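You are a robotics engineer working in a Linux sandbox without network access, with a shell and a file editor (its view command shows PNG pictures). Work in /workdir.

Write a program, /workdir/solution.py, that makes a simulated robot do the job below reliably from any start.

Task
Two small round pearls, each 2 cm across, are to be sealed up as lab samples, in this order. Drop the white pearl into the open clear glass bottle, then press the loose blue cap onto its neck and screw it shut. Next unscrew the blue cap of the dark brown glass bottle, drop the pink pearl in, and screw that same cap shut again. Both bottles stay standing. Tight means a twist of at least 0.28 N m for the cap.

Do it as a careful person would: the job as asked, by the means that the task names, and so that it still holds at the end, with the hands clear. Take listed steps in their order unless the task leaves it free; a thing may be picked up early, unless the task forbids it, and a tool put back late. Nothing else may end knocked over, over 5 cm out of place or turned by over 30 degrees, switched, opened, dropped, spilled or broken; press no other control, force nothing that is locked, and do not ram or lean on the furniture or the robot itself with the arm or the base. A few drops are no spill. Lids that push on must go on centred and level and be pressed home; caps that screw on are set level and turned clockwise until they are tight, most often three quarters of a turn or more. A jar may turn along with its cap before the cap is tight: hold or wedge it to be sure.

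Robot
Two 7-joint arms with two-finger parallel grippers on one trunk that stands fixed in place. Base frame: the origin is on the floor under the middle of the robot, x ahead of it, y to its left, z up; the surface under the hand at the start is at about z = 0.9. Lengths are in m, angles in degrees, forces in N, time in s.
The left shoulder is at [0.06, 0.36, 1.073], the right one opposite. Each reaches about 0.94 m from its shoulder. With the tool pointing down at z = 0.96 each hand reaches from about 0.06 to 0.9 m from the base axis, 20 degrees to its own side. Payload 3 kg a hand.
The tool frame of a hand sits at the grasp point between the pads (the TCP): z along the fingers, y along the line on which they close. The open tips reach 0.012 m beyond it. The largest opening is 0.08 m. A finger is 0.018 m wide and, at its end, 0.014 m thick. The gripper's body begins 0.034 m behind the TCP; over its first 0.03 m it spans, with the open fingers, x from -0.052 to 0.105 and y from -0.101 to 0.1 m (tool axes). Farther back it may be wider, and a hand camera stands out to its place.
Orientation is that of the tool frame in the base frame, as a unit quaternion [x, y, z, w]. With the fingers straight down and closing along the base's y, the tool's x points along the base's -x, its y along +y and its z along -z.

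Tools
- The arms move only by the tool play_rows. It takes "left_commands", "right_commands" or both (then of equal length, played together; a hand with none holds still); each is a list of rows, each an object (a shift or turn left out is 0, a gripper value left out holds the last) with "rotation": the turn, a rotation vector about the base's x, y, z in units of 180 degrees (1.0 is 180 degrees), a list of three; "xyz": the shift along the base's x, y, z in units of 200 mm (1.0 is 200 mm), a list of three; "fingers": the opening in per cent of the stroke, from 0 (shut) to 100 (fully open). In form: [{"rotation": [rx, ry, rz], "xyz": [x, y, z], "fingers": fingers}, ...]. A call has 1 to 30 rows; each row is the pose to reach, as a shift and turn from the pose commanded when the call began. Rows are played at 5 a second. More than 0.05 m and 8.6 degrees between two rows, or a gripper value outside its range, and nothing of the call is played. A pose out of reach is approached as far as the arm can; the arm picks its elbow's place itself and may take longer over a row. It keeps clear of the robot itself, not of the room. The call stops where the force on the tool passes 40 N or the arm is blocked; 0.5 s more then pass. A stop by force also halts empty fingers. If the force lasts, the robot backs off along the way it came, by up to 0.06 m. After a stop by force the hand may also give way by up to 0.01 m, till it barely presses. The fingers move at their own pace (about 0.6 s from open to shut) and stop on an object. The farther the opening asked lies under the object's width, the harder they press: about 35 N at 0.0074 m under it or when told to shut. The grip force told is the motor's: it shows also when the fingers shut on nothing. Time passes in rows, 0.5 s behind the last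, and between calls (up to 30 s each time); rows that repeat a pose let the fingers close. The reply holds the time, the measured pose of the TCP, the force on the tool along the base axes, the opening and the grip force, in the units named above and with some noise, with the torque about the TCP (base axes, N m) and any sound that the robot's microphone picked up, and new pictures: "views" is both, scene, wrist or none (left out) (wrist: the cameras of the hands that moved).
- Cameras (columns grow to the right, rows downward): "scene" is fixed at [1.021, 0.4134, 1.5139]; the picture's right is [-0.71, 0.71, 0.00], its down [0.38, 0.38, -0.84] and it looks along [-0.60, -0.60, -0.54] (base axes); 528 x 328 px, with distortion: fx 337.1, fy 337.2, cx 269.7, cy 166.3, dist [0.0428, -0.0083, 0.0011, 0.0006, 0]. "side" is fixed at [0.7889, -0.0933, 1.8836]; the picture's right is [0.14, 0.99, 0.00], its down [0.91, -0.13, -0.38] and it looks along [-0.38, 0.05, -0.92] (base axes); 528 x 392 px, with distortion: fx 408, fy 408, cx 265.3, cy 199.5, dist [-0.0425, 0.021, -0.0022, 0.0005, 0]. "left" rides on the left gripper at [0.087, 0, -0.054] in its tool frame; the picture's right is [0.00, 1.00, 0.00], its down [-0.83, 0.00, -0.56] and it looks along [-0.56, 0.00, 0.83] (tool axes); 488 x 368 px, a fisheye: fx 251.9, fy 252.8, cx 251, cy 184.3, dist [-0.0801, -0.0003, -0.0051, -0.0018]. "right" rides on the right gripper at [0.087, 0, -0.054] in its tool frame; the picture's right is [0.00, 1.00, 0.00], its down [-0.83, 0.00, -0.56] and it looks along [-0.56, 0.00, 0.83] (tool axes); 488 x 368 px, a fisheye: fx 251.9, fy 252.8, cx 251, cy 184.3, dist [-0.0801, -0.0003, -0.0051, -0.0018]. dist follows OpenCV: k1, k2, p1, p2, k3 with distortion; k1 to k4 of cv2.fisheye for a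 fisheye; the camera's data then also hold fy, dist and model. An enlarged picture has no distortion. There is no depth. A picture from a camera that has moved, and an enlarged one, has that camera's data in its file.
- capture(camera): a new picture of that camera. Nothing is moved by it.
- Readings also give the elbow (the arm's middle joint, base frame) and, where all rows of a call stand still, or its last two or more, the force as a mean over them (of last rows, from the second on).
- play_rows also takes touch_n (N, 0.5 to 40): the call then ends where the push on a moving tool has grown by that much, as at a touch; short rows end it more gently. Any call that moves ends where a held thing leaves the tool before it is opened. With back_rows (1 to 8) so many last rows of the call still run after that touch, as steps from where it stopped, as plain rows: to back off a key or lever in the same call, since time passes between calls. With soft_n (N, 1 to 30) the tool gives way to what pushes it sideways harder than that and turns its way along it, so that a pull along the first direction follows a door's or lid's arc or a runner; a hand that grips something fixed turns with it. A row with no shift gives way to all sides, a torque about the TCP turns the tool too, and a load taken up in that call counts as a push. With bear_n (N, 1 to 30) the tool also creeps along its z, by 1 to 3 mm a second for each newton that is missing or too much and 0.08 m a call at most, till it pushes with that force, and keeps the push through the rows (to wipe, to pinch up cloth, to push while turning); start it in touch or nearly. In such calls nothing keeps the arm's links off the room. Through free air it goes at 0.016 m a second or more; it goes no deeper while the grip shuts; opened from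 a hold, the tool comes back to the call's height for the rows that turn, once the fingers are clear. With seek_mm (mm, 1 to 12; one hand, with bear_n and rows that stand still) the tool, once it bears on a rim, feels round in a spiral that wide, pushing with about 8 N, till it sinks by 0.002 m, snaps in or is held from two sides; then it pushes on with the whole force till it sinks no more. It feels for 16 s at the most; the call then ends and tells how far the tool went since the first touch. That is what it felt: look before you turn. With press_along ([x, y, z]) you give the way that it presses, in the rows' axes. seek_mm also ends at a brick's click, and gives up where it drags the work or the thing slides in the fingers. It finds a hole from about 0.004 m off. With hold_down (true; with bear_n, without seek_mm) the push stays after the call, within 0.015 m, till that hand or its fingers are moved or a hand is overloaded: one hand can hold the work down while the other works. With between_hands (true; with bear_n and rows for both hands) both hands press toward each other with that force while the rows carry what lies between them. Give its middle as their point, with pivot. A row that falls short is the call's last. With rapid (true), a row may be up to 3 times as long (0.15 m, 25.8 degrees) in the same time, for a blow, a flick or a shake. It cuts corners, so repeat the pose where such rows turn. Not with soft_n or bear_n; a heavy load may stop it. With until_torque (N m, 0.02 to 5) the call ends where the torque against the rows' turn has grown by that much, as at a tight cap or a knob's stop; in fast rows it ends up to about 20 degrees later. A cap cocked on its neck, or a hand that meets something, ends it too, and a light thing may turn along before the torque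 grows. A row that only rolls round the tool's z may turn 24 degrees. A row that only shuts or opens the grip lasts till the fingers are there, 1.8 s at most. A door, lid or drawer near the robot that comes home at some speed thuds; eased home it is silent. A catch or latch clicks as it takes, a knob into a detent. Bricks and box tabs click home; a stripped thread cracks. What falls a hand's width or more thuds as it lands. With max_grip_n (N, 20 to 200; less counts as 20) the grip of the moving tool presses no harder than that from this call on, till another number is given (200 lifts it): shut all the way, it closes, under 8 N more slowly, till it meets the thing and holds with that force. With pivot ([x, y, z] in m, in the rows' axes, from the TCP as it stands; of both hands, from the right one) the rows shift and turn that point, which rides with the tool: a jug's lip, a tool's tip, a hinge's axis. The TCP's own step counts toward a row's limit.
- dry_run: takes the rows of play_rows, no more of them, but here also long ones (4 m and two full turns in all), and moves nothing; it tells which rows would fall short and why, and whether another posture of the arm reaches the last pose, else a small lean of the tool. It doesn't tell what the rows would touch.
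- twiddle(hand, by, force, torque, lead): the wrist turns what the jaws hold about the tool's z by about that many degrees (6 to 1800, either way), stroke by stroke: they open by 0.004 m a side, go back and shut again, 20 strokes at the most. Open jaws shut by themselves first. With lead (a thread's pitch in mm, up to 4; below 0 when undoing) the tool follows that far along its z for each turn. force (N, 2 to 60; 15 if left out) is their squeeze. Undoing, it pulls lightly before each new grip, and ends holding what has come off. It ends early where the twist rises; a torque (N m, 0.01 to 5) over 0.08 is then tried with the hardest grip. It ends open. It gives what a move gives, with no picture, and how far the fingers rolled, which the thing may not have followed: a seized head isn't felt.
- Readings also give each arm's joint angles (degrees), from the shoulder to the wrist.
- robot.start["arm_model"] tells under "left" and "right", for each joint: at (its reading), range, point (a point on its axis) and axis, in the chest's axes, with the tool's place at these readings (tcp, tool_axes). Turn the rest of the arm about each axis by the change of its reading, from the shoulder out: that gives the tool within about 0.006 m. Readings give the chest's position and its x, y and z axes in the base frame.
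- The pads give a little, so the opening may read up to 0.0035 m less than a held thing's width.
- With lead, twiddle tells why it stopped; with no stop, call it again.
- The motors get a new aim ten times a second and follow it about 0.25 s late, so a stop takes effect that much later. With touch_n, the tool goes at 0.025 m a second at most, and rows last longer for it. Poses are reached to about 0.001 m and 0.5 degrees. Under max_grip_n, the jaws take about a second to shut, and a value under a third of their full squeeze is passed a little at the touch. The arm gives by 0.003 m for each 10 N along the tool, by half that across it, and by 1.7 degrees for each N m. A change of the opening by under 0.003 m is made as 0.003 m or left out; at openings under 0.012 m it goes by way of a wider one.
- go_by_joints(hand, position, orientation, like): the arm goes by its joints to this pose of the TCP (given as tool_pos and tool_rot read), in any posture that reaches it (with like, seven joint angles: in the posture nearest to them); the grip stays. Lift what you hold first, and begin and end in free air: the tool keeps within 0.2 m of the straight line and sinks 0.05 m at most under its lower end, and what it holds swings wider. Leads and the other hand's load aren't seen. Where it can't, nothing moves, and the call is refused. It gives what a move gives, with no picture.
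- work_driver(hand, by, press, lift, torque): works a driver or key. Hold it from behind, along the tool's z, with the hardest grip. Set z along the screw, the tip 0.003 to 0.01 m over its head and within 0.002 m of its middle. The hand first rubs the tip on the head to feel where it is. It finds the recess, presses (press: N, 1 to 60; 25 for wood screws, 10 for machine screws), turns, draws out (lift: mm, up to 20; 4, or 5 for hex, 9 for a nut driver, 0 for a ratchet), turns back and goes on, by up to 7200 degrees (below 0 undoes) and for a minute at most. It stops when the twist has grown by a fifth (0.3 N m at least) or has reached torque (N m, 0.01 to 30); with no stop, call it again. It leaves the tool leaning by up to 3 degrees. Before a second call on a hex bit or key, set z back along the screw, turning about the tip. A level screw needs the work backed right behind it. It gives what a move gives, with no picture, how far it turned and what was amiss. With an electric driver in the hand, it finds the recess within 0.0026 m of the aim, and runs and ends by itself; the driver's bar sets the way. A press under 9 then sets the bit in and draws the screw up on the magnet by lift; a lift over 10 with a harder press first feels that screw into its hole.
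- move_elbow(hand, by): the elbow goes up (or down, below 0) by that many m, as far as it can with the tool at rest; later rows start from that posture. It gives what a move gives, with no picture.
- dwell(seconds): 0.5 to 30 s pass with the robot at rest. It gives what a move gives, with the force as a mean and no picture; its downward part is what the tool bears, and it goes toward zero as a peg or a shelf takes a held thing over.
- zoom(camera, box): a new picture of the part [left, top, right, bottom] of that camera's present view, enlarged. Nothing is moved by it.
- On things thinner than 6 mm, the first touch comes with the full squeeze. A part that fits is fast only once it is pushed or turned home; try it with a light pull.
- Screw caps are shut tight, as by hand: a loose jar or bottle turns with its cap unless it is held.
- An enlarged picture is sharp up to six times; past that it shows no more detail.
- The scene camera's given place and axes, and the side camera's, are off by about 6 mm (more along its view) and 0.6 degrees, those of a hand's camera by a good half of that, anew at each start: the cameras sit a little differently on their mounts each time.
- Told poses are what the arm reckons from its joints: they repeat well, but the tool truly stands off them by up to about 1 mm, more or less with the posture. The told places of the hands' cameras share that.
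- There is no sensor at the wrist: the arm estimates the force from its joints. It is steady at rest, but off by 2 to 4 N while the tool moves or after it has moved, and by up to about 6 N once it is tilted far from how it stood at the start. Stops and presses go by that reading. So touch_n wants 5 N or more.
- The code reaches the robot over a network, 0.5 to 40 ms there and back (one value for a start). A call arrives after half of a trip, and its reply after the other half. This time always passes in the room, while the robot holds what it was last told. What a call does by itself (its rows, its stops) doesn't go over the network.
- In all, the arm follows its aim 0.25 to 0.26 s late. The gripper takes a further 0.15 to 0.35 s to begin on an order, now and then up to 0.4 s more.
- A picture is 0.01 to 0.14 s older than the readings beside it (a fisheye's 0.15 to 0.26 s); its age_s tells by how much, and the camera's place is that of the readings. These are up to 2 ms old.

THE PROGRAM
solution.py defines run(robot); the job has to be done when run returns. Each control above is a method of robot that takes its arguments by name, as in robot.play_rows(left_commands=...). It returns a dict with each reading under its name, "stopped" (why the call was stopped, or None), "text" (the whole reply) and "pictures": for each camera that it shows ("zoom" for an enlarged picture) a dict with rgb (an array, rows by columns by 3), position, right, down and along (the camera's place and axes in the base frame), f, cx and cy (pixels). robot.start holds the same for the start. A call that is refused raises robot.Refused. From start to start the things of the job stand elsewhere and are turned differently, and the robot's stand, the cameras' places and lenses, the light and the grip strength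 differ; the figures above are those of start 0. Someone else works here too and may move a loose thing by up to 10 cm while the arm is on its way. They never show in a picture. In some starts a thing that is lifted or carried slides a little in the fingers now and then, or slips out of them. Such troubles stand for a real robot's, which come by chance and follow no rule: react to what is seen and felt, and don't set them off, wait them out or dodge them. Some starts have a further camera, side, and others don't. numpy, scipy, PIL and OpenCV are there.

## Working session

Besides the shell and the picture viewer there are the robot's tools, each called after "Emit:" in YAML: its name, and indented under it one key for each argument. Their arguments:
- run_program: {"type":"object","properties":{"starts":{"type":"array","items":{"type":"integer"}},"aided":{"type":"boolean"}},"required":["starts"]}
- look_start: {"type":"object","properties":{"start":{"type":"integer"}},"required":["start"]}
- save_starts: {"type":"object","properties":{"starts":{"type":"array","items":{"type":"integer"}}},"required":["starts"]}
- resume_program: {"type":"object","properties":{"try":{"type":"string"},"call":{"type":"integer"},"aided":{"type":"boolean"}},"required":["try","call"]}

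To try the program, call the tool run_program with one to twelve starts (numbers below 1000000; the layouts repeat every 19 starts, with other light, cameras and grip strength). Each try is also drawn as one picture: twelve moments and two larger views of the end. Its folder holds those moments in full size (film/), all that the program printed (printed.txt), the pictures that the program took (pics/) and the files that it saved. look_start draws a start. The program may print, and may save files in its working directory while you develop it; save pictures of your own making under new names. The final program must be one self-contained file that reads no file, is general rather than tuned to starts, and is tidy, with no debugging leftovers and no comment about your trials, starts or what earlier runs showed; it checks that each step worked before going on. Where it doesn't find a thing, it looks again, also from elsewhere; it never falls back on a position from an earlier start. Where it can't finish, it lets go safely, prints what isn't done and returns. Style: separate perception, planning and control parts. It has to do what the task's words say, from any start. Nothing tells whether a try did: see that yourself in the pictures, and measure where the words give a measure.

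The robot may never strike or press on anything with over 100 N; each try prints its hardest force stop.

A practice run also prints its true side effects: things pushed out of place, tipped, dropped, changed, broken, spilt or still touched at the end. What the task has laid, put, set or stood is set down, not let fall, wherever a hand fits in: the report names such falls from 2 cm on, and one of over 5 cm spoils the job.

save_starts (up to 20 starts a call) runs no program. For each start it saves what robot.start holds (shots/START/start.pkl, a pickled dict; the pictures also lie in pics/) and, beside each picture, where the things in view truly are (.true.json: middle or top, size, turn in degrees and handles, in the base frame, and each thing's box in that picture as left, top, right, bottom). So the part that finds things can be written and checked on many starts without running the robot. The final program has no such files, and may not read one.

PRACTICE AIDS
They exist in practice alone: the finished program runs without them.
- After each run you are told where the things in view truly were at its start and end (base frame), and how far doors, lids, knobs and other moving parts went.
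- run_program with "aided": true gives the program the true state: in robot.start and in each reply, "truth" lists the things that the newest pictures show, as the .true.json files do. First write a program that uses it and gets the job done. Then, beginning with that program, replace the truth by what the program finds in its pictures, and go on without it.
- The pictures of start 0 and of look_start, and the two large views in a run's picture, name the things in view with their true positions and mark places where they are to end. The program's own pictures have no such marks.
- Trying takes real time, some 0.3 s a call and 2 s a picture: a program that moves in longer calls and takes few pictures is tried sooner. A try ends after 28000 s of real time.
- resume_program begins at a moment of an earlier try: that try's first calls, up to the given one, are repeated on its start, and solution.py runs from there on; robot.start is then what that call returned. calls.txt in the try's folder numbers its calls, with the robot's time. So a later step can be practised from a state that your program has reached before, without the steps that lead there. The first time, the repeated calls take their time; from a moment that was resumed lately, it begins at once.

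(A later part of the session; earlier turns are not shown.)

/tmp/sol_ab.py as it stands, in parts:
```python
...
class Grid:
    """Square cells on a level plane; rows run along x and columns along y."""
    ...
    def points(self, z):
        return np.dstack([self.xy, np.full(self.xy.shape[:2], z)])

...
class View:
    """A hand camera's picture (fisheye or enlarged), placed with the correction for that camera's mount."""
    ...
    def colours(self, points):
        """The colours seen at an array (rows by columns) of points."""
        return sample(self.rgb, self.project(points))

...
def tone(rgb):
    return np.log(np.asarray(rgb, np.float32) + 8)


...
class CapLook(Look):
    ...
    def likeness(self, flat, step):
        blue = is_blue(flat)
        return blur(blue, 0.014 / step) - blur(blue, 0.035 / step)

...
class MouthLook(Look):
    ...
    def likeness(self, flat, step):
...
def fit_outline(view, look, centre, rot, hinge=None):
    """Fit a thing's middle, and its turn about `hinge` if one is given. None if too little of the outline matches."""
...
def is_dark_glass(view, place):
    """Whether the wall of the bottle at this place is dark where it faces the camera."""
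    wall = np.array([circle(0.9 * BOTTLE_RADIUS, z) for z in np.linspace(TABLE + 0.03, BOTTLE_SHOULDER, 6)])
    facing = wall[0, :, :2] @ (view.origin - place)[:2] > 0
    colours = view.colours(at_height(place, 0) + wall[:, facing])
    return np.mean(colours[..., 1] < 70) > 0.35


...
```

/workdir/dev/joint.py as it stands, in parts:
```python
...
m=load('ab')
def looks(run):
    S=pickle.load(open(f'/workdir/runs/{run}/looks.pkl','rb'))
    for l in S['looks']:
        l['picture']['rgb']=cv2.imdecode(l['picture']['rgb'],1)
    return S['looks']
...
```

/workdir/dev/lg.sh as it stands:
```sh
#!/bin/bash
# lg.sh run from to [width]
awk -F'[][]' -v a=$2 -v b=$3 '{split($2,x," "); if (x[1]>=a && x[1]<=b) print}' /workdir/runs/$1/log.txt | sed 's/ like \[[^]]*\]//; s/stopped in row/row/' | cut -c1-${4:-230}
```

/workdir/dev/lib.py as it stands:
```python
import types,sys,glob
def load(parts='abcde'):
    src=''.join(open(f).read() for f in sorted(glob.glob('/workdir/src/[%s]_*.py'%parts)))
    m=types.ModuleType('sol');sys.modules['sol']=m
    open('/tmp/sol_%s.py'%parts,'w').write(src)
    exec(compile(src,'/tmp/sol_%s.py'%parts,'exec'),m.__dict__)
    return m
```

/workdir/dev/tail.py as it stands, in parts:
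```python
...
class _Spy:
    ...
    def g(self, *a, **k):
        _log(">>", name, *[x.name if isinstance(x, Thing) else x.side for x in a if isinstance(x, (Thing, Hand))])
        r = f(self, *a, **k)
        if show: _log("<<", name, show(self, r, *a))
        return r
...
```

View /workdir/view/b.png

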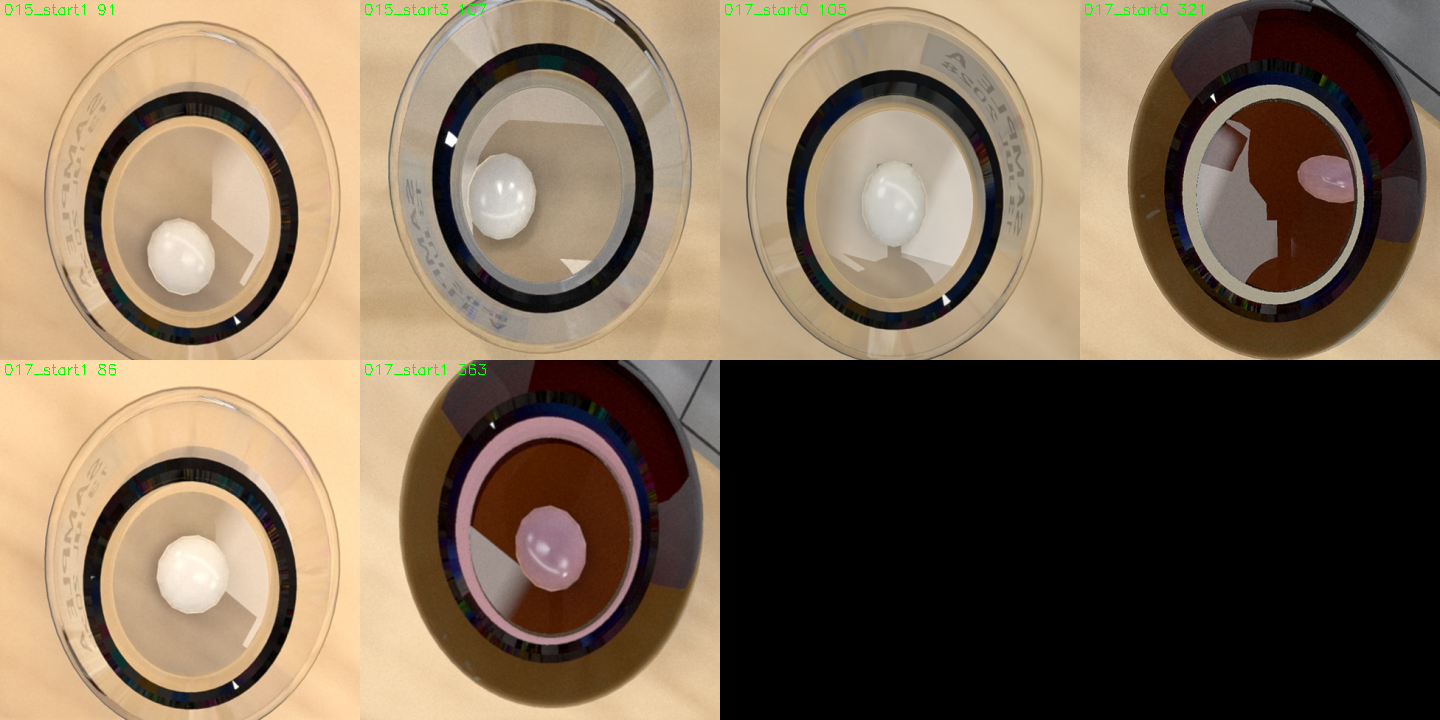

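View /workdir/view/a.png

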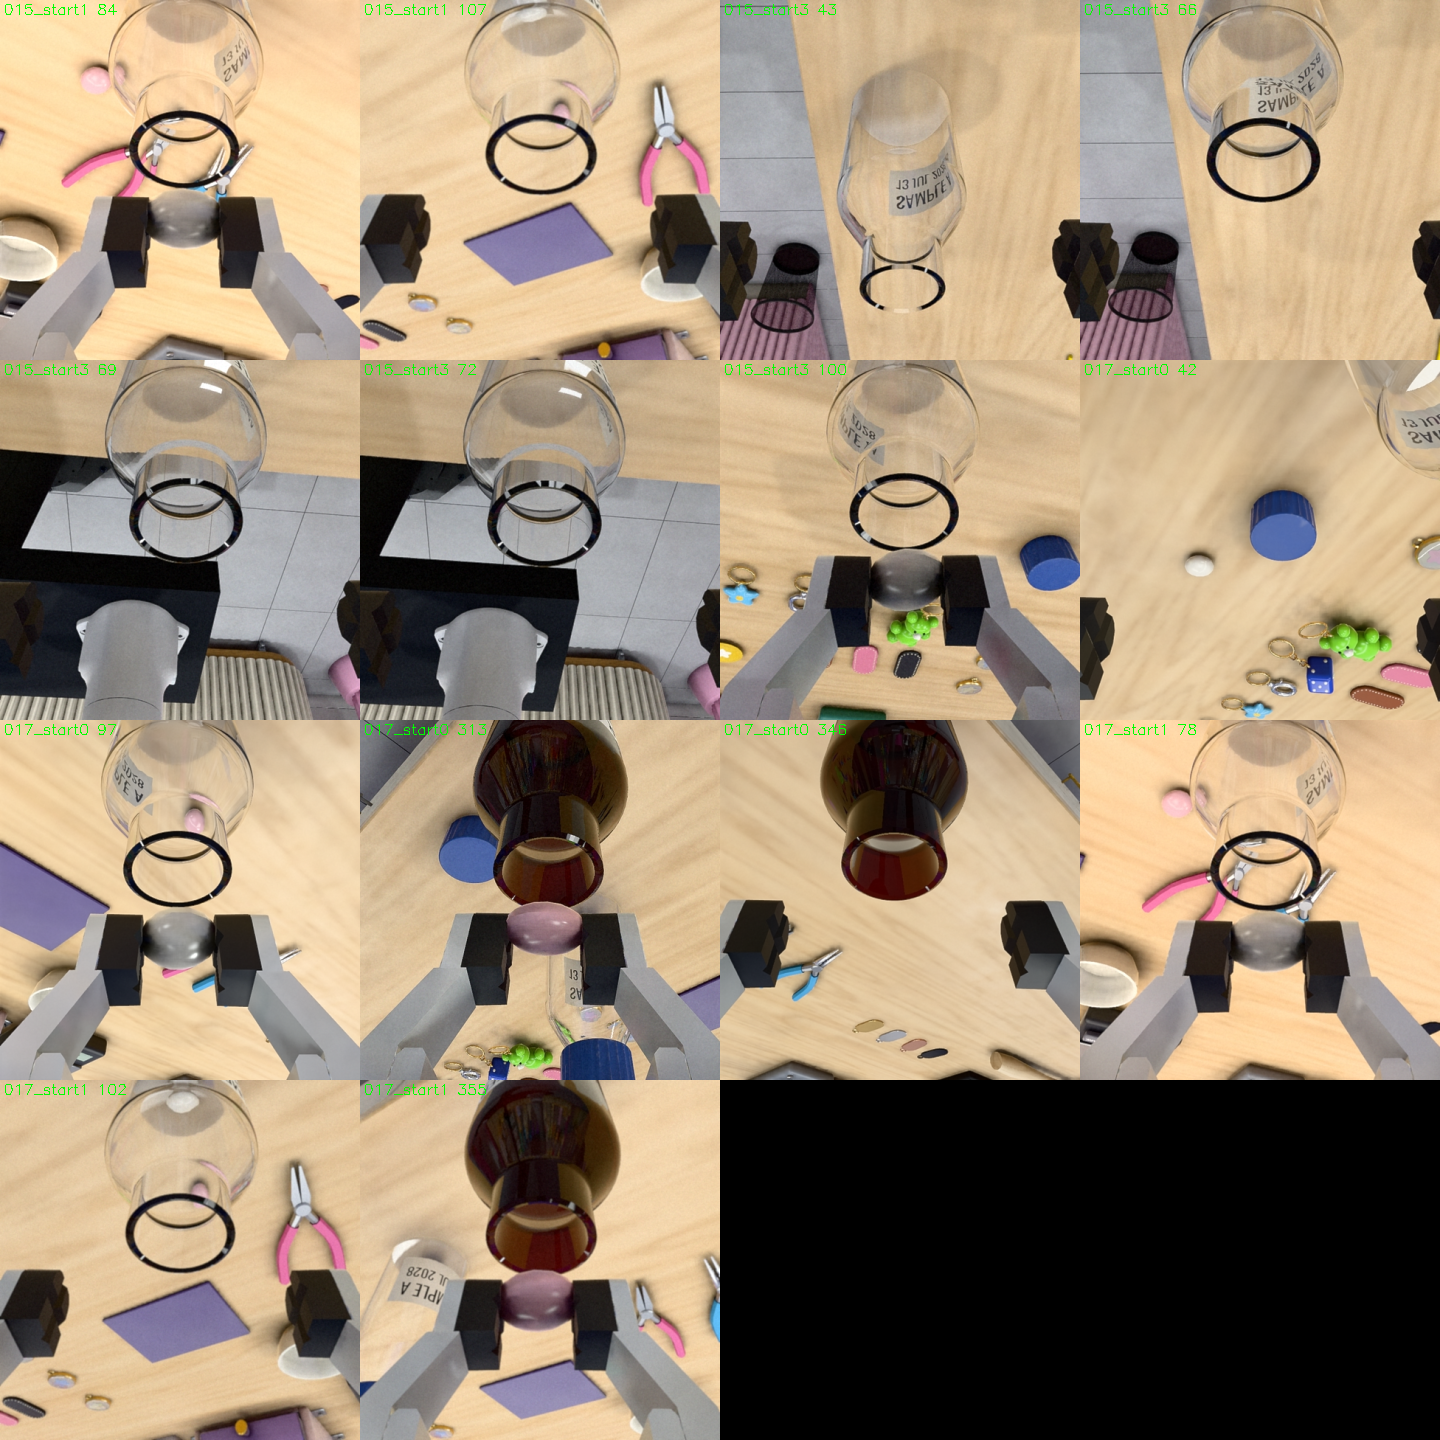

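```bash
cd /workdir; ls runs/*/looks.pkl; for r in runs/0*; do echo $r $(tail -1 $r/calls.txt | cut -c1-80); done; cat > dev/t3.py <<'E'
import sys,cv2,numpy as np,glob,pickle
sys.path.insert(0,'/workdir/dev');sys.path.insert(0,'/workdir')
from joint import looks,m
def view(l,deg=None,seed=0):
    p=dict(l['picture'])
    if deg:
        gain,bl,noise=deg;rng=np.random.default_rng(seed)
        x=p['rgb'].astype(np.float32)*gain
        if bl: x=cv2.GaussianBlur(x,(0,0),bl)
        p['rgb']=np.clip(x+rng.normal(size=x.shape)*noise,0,255).round()
    v=m.View(p,np.zeros(6));v.origin,v.axes=l['origin'],l['axes'];return v
D=[]
for run in sys.argv[1:]:
    for l in looks(run):
        if l['look']=='mouth' and l['found'] is not None:
            l['dark']=m.is_dark_glass(view(l),l['found']);l['run']=run;D.append(l)
M=m.OPEN_BOTTLE;M.least_share=0.2;M.least_likeness=0.05
C={'G':lambda r:m.tone(r[...,1]),'R':lambda r:m.tone(r[...,0]),'mean':lambda r:m.tone(r.mean(-1)),'RG':lambda r:m.tone(r[...,:2].mean(-1))}
for l in D:
    if not l['dark']: continue
    s='%s %d r%.2f '%(l['run'],l['call'],np.linalg.norm(l['origin']-l['expected']))
    for n,c in C.items():
        M.contrast=c;s+='| '+n
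        for deg in (None,(0.6,1.5,4)):
            v=view(l,deg);g=m.Grid(l['found'][:2]-0.02,l['found'][:2]+0.02,0.001)
            lk=M.likeness(v.colours(g.points(M.height)),0.001)[16:25,16:25].max()
            f=m.fit_outline(v,M,l['found']+(0.001,0.001,0),np.eye(3))
            s+=' %.2f/%.2f/%.1f'%(lk,f.share if f else 0,1000*np.linalg.norm(f.centre-l['found']) if f else -1)
    print(s)
E
python3 dev/t3.py 017_start0 017_start1
```

```text
runs/013_start3/looks.pkl
runs/014_start3/looks.pkl
runs/015_start1/looks.pkl
runs/015_start3/looks.pkl
runs/017_start0/looks.pkl
runs/017_start1/looks.pkl
runs/002_start4 11 9.4 s move_elbow
runs/003_start9 7 11.0 s zoom
runs/004_start10 39 36.4 s zoom
runs/005_start10 39 42.9 s zoom
runs/006_start10 85 83.0 s zoom
runs/007_start10 89 112.3 s zoom
runs/008_start10 139 167.0 s play_rows
runs/009_start10 80 101.1 s zoom
runs/013_start3 4 2.1 s capture
runs/014_start3 618 805.2 s go_by_joints
runs/015_start1 455 735.6 s go_by_joints
runs/015_start3 275 331.4 s zoom
runs/016_start3 174 185.6 s zoom
runs/017_start0 452 672.1 s go_by_joints
runs/017_start1 466 698.1 s go_by_joints
017_start0 262 r0.16 | G 0.67/0.84/0.0 0.60/0.84/1.1| R 0.61/0.82/0.1 0.63/0.78/0.5| mean 0.63/0.83/0.0 0.57/0.82/0.9| RG 0.63/0.83/0.0 0.60/0.84/0.8
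017_start0 294 r0.27 | G 0.94/0.96/0.0 1.00/0.95/0.8| R 1.00/0.95/0.1 0.97/0.96/0.4| mean 0.98/0.94/0.0 1.00/0.94/0.5| RG 0.98/0.96/0.0 1.00/0.95/0.6
017_start0 310 r0.16 | G 0.71/0.89/0.0 0.71/0.85/1.0| R 0.57/0.85/0.1 0.59/0.81/0.2| mean 0.62/0.87/0.0 0.62/0.81/0.7| RG 0.67/0.87/0.0 0.65/0.81/0.6
017_start0 313 r0.12 | G 0.69/0.72/0.0 0.59/0.74/0.8| R 0.69/0.73/0.1 0.55/0.72/0.3| mean 0.63/0.76/0.0 0.53/0.76/0.5| RG 0.70/0.74/0.0 0.61/0.75/0.6
017_start0 337 r0.27 | G 0.98/0.95/0.0 1.00/0.95/0.4| R 1.00/0.95/0.1 0.94/0.95/0.6| mean 0.98/0.94/0.0 0.97/0.94/0.3| RG 0.97/0.96/0.0 0.97/0.95/0.5
017_start0 343 r0.16 | G 0.80/0.83/0.0 0.77/0.83/1.4| R 0.67/0.78/0.0 0.64/0.76/0.5| mean 0.70/0.81/0.0 0.67/0.80/1.0| RG 0.70/0.80/0.1 0.74/0.79/0.8
017_start0 346 r0.12 | G 0.77/0.75/0.0 0.74/0.69/1.3| R 0.49/0.74/0.2 0.44/0.72/0.2| mean 0.72/0.80/0.1 0.53/0.72/0.5| RG 0.67/0.78/0.1 0.55/0.72/0.5
017_start0 368 r0.29 | G 1.00/0.99/0.0 1.00/0.97/2.1| R 1.00/0.99/0.1 1.00/0.94/0.5| mean 1.00/0.99/0.1 1.00/0.99/0.8| RG 1.00/0.99/0.1 1.00/0.99/0.9
017_start0 374 r0.22 | G 0.94/0.99/0.0 0.97/0.99/0.8| R 0.94/0.99/0.1 1.00/0.99/0.8| mean 0.94/0.99/0.0 0.94/0.99/0.8| RG 0.94/0.99/0.0 0.99/0.99/0.9
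017_start0 377 r0.15 | G 0.88/0.84/0.0 0.88/0.78/0.5| R 0.87/0.88/0.0 0.80/0.82/0.4| mean 0.84/0.86/0.0 0.75/0.78/0.5| RG 0.91/0.89/0.0 0.87/0.84/0.6
017_start0 395 r0.16 | G 0.94/0.90/0.0 0.94/0.85/1.3| R 0.90/0.93/0.1 0.92/0.88/0.4| mean 0.87/0.91/0.0 0.81/0.90/0.8| RG 0.92/0.95/0.0 0.96/0.94/0.7
017_start1 304 r0.16 | G 0.65/0.82/0.0 0.63/0.75/1.2| R 0.56/0.82/0.1 0.52/0.78/0.4| mean 0.56/0.81/0.0 0.56/0.79/0.8| RG 0.60/0.85/0.1 0.58/0.78/0.7
017_start1 334 r0.27 | G 0.83/0.93/0.0 0.85/0.84/1.5| R 0.98/0.92/0.2 0.99/0.92/0.6| mean 0.86/0.92/0.2 0.88/0.91/0.5| RG 0.93/0.94/0.2 0.93/0.92/1.1
017_start1 352 r0.16 | G 0.84/0.89/0.0 0.71/0.83/0.6| R 0.61/0.84/0.6 0.67/0.80/0.0| mean 0.62/0.86/0.3 0.61/0.81/0.3| RG 0.67/0.88/0.4 0.68/0.85/0.2
017_start1 355 r0.12 | G 0.67/0.79/0.0 0.61/0.58/0.9| R 0.62/0.74/0.6 0.51/0.65/0.3| mean 0.63/0.74/0.5 0.55/0.62/0.5| RG 0.65/0.76/0.5 0.59/0.63/0.2
017_start1 377 r0.27 | G 0.88/0.92/0.0 0.90/0.88/0.6| R 1.00/0.92/0.2 1.00/0.93/0.5| mean 0.88/0.92/0.2 0.86/0.92/0.2| RG 0.99/0.93/0.2 0.95/0.93/0.7
017_start1 383 r0.22 | G 0.88/0.96/0.0 0.88/0.75/1.1| R 0.94/0.94/0.5 0.94/0.89/0.4| mean 0.88/0.96/0.4 0.88/0.94/0.5| RG 0.88/0.97/0.4 0.88/0.88/0.9
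017_start1 386 r0.15 | G 0.76/0.83/0.0 0.66/0.75/0.8| R 0.69/0.79/0.2 0.60/0.71/0.5| mean 0.70/0.81/0.2 0.57/0.76/0.7| RG 0.72/0.81/0.1 0.63/0.73/0.6
017_start1 404 r0.16 | G 0.68/0.87/0.0 0.65/0.81/1.6| R 0.68/0.83/0.0 0.74/0.79/0.7| mean 0.57/0.85/0.0 0.61/0.81/1.0| RG 0.70/0.84/0.0 0.70/0.82/0.9
```

```bash
cd /workdir; dev/lg.sh 017_start0 177 187 200 | cut -d' ' -f1,3-; dev/lg.sh 017_start0 432 440 200| cut -d' ' -f1,3-; dev/lg.sh 017_start1 444 454 200| cut -d' ' -f1,3-;  dev/lg.sh 017_start0 226 232 200| cut -d' ' -f1,3-; dev/lg.sh 017_start0 256 270 200| cut -d' ' -f1,3-
```

```text
[177 pl r [0.699, -0.0209, 1.0356] yaw 120.5 F [0.8, -1.1, -0.1] Tz 0.71 -0.04 w 0.0469 g 28.2 in [1 0 7] t0 y57   {'max_grip_n': 30}   
[177 << regrip idle -0.38 [('cap', [0.7, -0.022, 1.029], 57.0, 0), ('lab', [0.7, -0.022, 0.968], 58.0, 0)]
[178 pl r [0.6991, -0.0206, 1.0355] yaw 117.5 F [0.5, -0.2, 0.5] Tz 0.89 -0.41 w 0.0469 g 27.9 in [2 0 7] t0 y54   {'until_torque': 0.35}  STOP row 3 (right hand): the torque grew by the amount 
[178 >> regrip right
[179 pl r [0.699, -0.0205, 1.0353] yaw 118.2 F [-0.1, -0.6, 0.3] Tz 0.55 -0.15 w 0.06 g 0.1      
[180 pl r [0.6997, -0.0211, 1.0365] yaw 120.3 F [0.1, -0.5, -0.1] Tz 0.55 -0.02 w 0.06 g 0.0      
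[181 pl r [0.6996, -0.0212, 1.0364] yaw 120.3 F [-0.2, -0.6, -0.1] Tz 0.58 -0.04 w 0.046 g 27.4 in [1 0 7] t0 y53   {'max_grip_n': 30}   
[181 << regrip idle -0.29 [('cap', [0.7, -0.022, 1.029], 53.0, 0), ('lab', [0.7, -0.022, 0.968], 57.0, 0)]
[182 pl r [0.6993, -0.0211, 1.0364] yaw 118.3 F [-0.2, -1.0, -0.2] Tz 0.18 0.35 w 0.046 g 27.2 in [1 0 7] t0 y51      
[183 pl r [0.6993, -0.0211, 1.0363] yaw 115.4 F [0.6, -1.2, 1.5] Tz 0.11 0.45 w 0.046 g 27.7 in [1 0 7] t0 y48      
[184 pl r [0.6993, -0.0212, 1.0363] yaw 112.4 F [-0.1, -0.5, 1.5] Tz 0.12 0.45 w 0.046 g 27.5 in [1 0 7] t0 y45      
[185 pl r [0.6992, -0.0212, 1.0363] yaw 109.2 F [1.4, -0.6, 0.7] Tz 0.12 0.39 w 0.046 g 27.5 in [1 0 7] t0 y42      
[186 pl r [0.6991, -0.0212, 1.0362] yaw 107.4 F [0.6, -1.4, 1.2] Tz -0.67 0.99 w 0.0462 g 27.4 in [1 0 7] t0 y40      
[186 << tighten True [('cap', [0.699, -0.022, 1.029], 40.0, 0), ('lab', [0.699, -0.022, 0.968], 55.0, 0)]
[187 pl r [0.6995, -0.0214, 1.0362] yaw 105.3 F [0.0, -0.7, 0.8] Tz 0.58 -0.08 w 0.0603 g 0.1      
[432 pl r [0.5989, 0.1285, 1.0356] yaw 110.0 F [0.3, 0.2, 0.0] Tz 0.39 0.0 w 0.0462 g 27.7 in [0 0 7] t0 y4   {'max_grip_n': 30}   
[432 << regrip idle -0.18 [('cap', [0.599, 0.128, 1.029], 4.0, 0), ('lab', [0.6, 0.128, 0.968], 141.0, 0)]
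[433 pl r [0.599, 0.1285, 1.0354] yaw 99.4 F [0.7, 1.2, 0.6] Tz 0.67 -0.15 w 0.0462 g 27.7 in [0 0 6] t0 y-6   {'until_torque': 0.35}  STOP row 4 (right hand): the torque grew by the amount aske
[433 >> regrip right
[434 pl r [0.5991, 0.1285, 1.0355] yaw 99.9 F [0.2, 0.4, 1.1] Tz 0.47 0.07 w 0.0603 g 0.0      
[435 pl r [0.5989, 0.1287, 1.0357] yaw 110.1 F [-0.8, -1.1, 0.5] Tz 0.48 0.06 w 0.0603 g 0.1      
[436 pl r [0.599, 0.1287, 1.0357] yaw 110.0 F [-1.0, -1.0, 0.6] Tz 0.49 0.06 w 0.0469 g 28.0 in [1 0 7] t0 y-7   {'max_grip_n': 30}   
[436 << regrip idle -0.21 [('cap', [0.599, 0.128, 1.029], -7.0, 0), ('lab', [0.6, 0.128, 0.968], 140.0, 0)]
[437 pl r [0.5988, 0.1287, 1.0356] yaw 107.8 F [0.4, -1.2, 1.0] Tz 0.1 0.49 w 0.0469 g 28.0 in [1 0 7] t0 y-9      
[438 pl r [0.5987, 0.1288, 1.0356] yaw 104.5 F [1.1, -1.3, 0.4] Tz 0.12 0.4 w 0.0469 g 27.8 in [1 0 7] t0 y-12      
[439 pl r [0.5985, 0.129, 1.0356] yaw 102.6 F [1.4, -1.0, 0.7] Tz -0.35 0.76 w 0.0469 g 27.7 in [1 0 7] t0 y-13      
[439 << tighten True [('cap', [0.599, 0.128, 1.029], -13.0, 0), ('lab', [0.599, 0.128, 0.968], 139.0, 0)]
[440 pl r [0.5986, 0.129, 1.0356] yaw 101.1 F [1.1, -0.3, 0.0] Tz 0.44 -0.13 w 0.06 g 0.0      
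[444 pl r [0.5464, 0.1462, 1.0357] yaw 91.8 F [-0.6, -0.3, 0.5] Tz -0.5 0.2 w 0.0462 g 30.3 in [0 0 7] t0 y8      
[445 pl r [0.5463, 0.1462, 1.0356] yaw 89.4 F [0.2, 0.6, -0.8] Tz -0.52 0.29 w 0.0462 g 30.3 in [0 0 7] t0 y5      
[446 pl r [0.5463, 0.1463, 1.0356] yaw 86.2 F [-0.5, 1.0, 0.7] Tz -0.67 0.34 w 0.0462 g 30.3 in [0 0 7] t0 y2      
[447 pl r [0.5463, 0.1462, 1.0356] yaw 83.2 F [-0.6, 0.9, 0.6] Tz -0.73 0.31 w 0.0462 g 30.3 in [0 0 7] t0 y-1      
[448 pl r [0.5462, 0.1462, 1.0356] yaw 80.3 F [-0.1, -0.5, 1.8] Tz -0.71 0.39 w 0.0462 g 30.3 in [0 0 7] t0 y-4      
[449 pl r [0.5463, 0.1463, 1.0356] yaw 77.3 F [1.5, 1.2, 1.6] Tz -0.76 0.49 w 0.0462 g 30.3 in [0 0 7] t0 y-7      
[450 pl r [0.5461, 0.1463, 1.0355] yaw 74.6 F [0.6, 0.4, 1.2] Tz -0.87 0.59 w 0.0461 g 29.9 in [0 0 7] t0 y-9      
[451 pl r [0.5462, 0.1461, 1.0356] yaw 71.8 F [-0.3, -0.8, 1.2] Tz -0.93 0.54 w 0.0459 g 29.3 in [-1  0  7] t0 y-9      
[452 pl r [0.5464, 0.1464, 1.0356] yaw 68.5 F [1.5, 0.2, 0.3] Tz -0.84 0.41 w 0.0455 g 27.5 in [0 1 7] t0 y-9      
[453 pl r [0.5464, 0.1463, 1.0356] yaw 66.0 F [-1.0, 0.4, 0.4] Tz -1.05 0.62 w 0.0454 g 27.2 in [0 0 7] t0 y-10      
[453 << tighten True [('cap', [0.546, 0.146, 1.029], -10.0, 0), ('lab', [0.546, 0.146, 0.968], -97.0, 0)]
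[454 pl r [0.5467, 0.1461, 1.0355] yaw 64.5 F [-0.3, -0.4, 0.1] Tz -0.31 -0.14 w 0.0603 g 0.2      
[226 pl r [0.5438, 0.0926, 1.0358] yaw 64.4 F [1.0, 0.1, 1.8] Tz 0.59 0.06 w 0.06 g 0.1   {'touch_n': 10}   
[226 >> take_off right brown bottle
[226 >> regrip right
[227 pl r [0.5445, 0.0915, 1.036] yaw 29.8 F [-0.8, 0.0, 0.8] Tz 0.62 -0.02 w 0.06 g 0.1      
[228 pl r [0.5442, 0.0918, 1.036] yaw 29.8 F [-0.6, -0.2, 0.7] Tz 0.6 -0.01 w 0.0462 g 34.6 in [-1  0  7] t0 y141   {'max_grip_n': 200}   
[228 << regrip idle -0.32 [('cap', [0.545, 0.092, 1.029], 141.0, 0), ('lab', [0.545, 0.092, 0.968], 141.0, 0)]
[229 pl r [0.5448, 0.0913, 1.0366] yaw 100.0 F [1.2, -0.3, -0.8] Tz 0.58 -0.01 w 0.0462 g 34.7 in [-1  0  8] t0 y-149      
[229 >> regrip right
[230 pl r [0.5448, 0.0913, 1.0366] yaw 99.9 F [0.7, -0.1, -1.0] Tz 0.57 -0.01 w 0.0603 g 0.0      
[231 pl r [0.5436, 0.092, 1.0365] yaw 29.8 F [0.2, 0.5, 0.2] Tz 0.59 -0.05 w 0.0603 g 0.1      
[232 pl r [0.5437, 0.0917, 1.0365] yaw 29.7 F [0.2, 0.1, 0.3] Tz 0.59 -0.04 w 0.0465 g 27.3 in [-1  0  8] t0 y-149   {'max_grip_n': 30}   
[232 << regrip idle -0.32 [('cap', [0.545, 0.092, 1.029], -149.0, 0), ('lab', [0.545, 0.092, 0.968], 141.0, 0)]
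[256 pl r [0.5439, 0.0915, 1.0364] yaw 29.8 F [-1.4, -0.4, 0.2] Tz 0.57 -0.05 w 0.0469 g 28.3 in [-1  0  3] t0 y-89   {'max_grip_n': 30}   
[256 << regrip idle -0.31 [('cap', [0.545, 0.092, 1.033], -89.0, 0), ('lab', [0.545, 0.092, 0.968], 141.0, 0)]
[257 pl r [0.5447, 0.0915, 1.0372] yaw 100.0 F [-0.7, -0.3, 1.0] Tz 0.51 -0.03 w 0.0469 g 27.8 in [0 0 3] t0 y-19      
[258 pl r [0.5442, 0.0916, 1.0598] yaw 99.7 F [-0.5, -0.6, -0.2] Tz 0.48 -0.07 w 0.0469 g 28.0 in [0 0 3] t0 y-19   {'touch_n': 9}   
[259 pl r [0.5447, 0.0934, 1.0657] yaw 99.8 F [-0.3, -1.3, 0.6] Tz 0.48 -0.07 w 0.0469 g 27.9 in [-1  0  4] t0 y-19      
[260 pl r [0.546, 0.0916, 1.1153] yaw 99.7 F [0.6, -1.1, 0.1] Tz 0.49 -0.11 w 0.0469 g 28.2 in [-1  0  3] t0 y-19      
[262 see mouth exp [0.5444 0.0919] range 0.16 [0.544  0.0922] dz 0.4 sh 0.84  true [0.545, 0.092, 0.968] tilt 0 ERR [-1.   0.2]
[262 >> put_down right
[263 inhand True [-1.   0.3  2.9] tilt 0.2 true [-1.1  0.1  2.8] tilt 0
[264 go r [0.5707, -0.0206, 1.1156] yaw 134.6 F [-0.3, 0.4, 0.6] Tz 0.46 -0.02 w 0.0469 g 27.6 in [-1  0  4] t0 y16 q [29, 10, 5, 99, -1, 71, -100]     
[265 pl r [0.5707, -0.0204, 0.9715] yaw 135.1 F [0.3, 0.1, 1.4] Tz 0.51 0.04 w 0.0469 g 27.9 in [-1  0  3] t0 y17      
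[266 pl r [0.5708, -0.0202, 0.9274] yaw 135.1 F [0.0, -0.2, 1.6] Tz 0.51 0.01 w 0.0469 g 27.7 in [-1  0  3] t0 y17   {'touch_n': 10}   
[267 pl r [0.5713, -0.0204, 0.916] yaw 135.2 F [-0.5, -0.3, 2.1] Tz 0.52 0.08 w 0.0469 g 27.9 in [0 0 3] t0 y17   {'touch_n': 7}  STOP row 11 (right hand): the force on the tool changed by as mu
[268 pl r [0.5713, -0.0204, 0.916] yaw 135.2 F [-0.6, -0.1, 1.7] Tz 0.49 0.08 w 0.066 g 0.0      
[269 pl r [0.5706, -0.0204, 0.9724] yaw 135.2 F [0.9, -0.4, 1.1] Tz 0.48 -0.09 w 0.066 g 0.1      
[270 pl r [0.5703, -0.0207, 1.1151] yaw 135.1 F [0.7, -0.2, 1.1] Tz 0.49 -0.07 w 0.066 g 0.1      
[270 >> let_go
```

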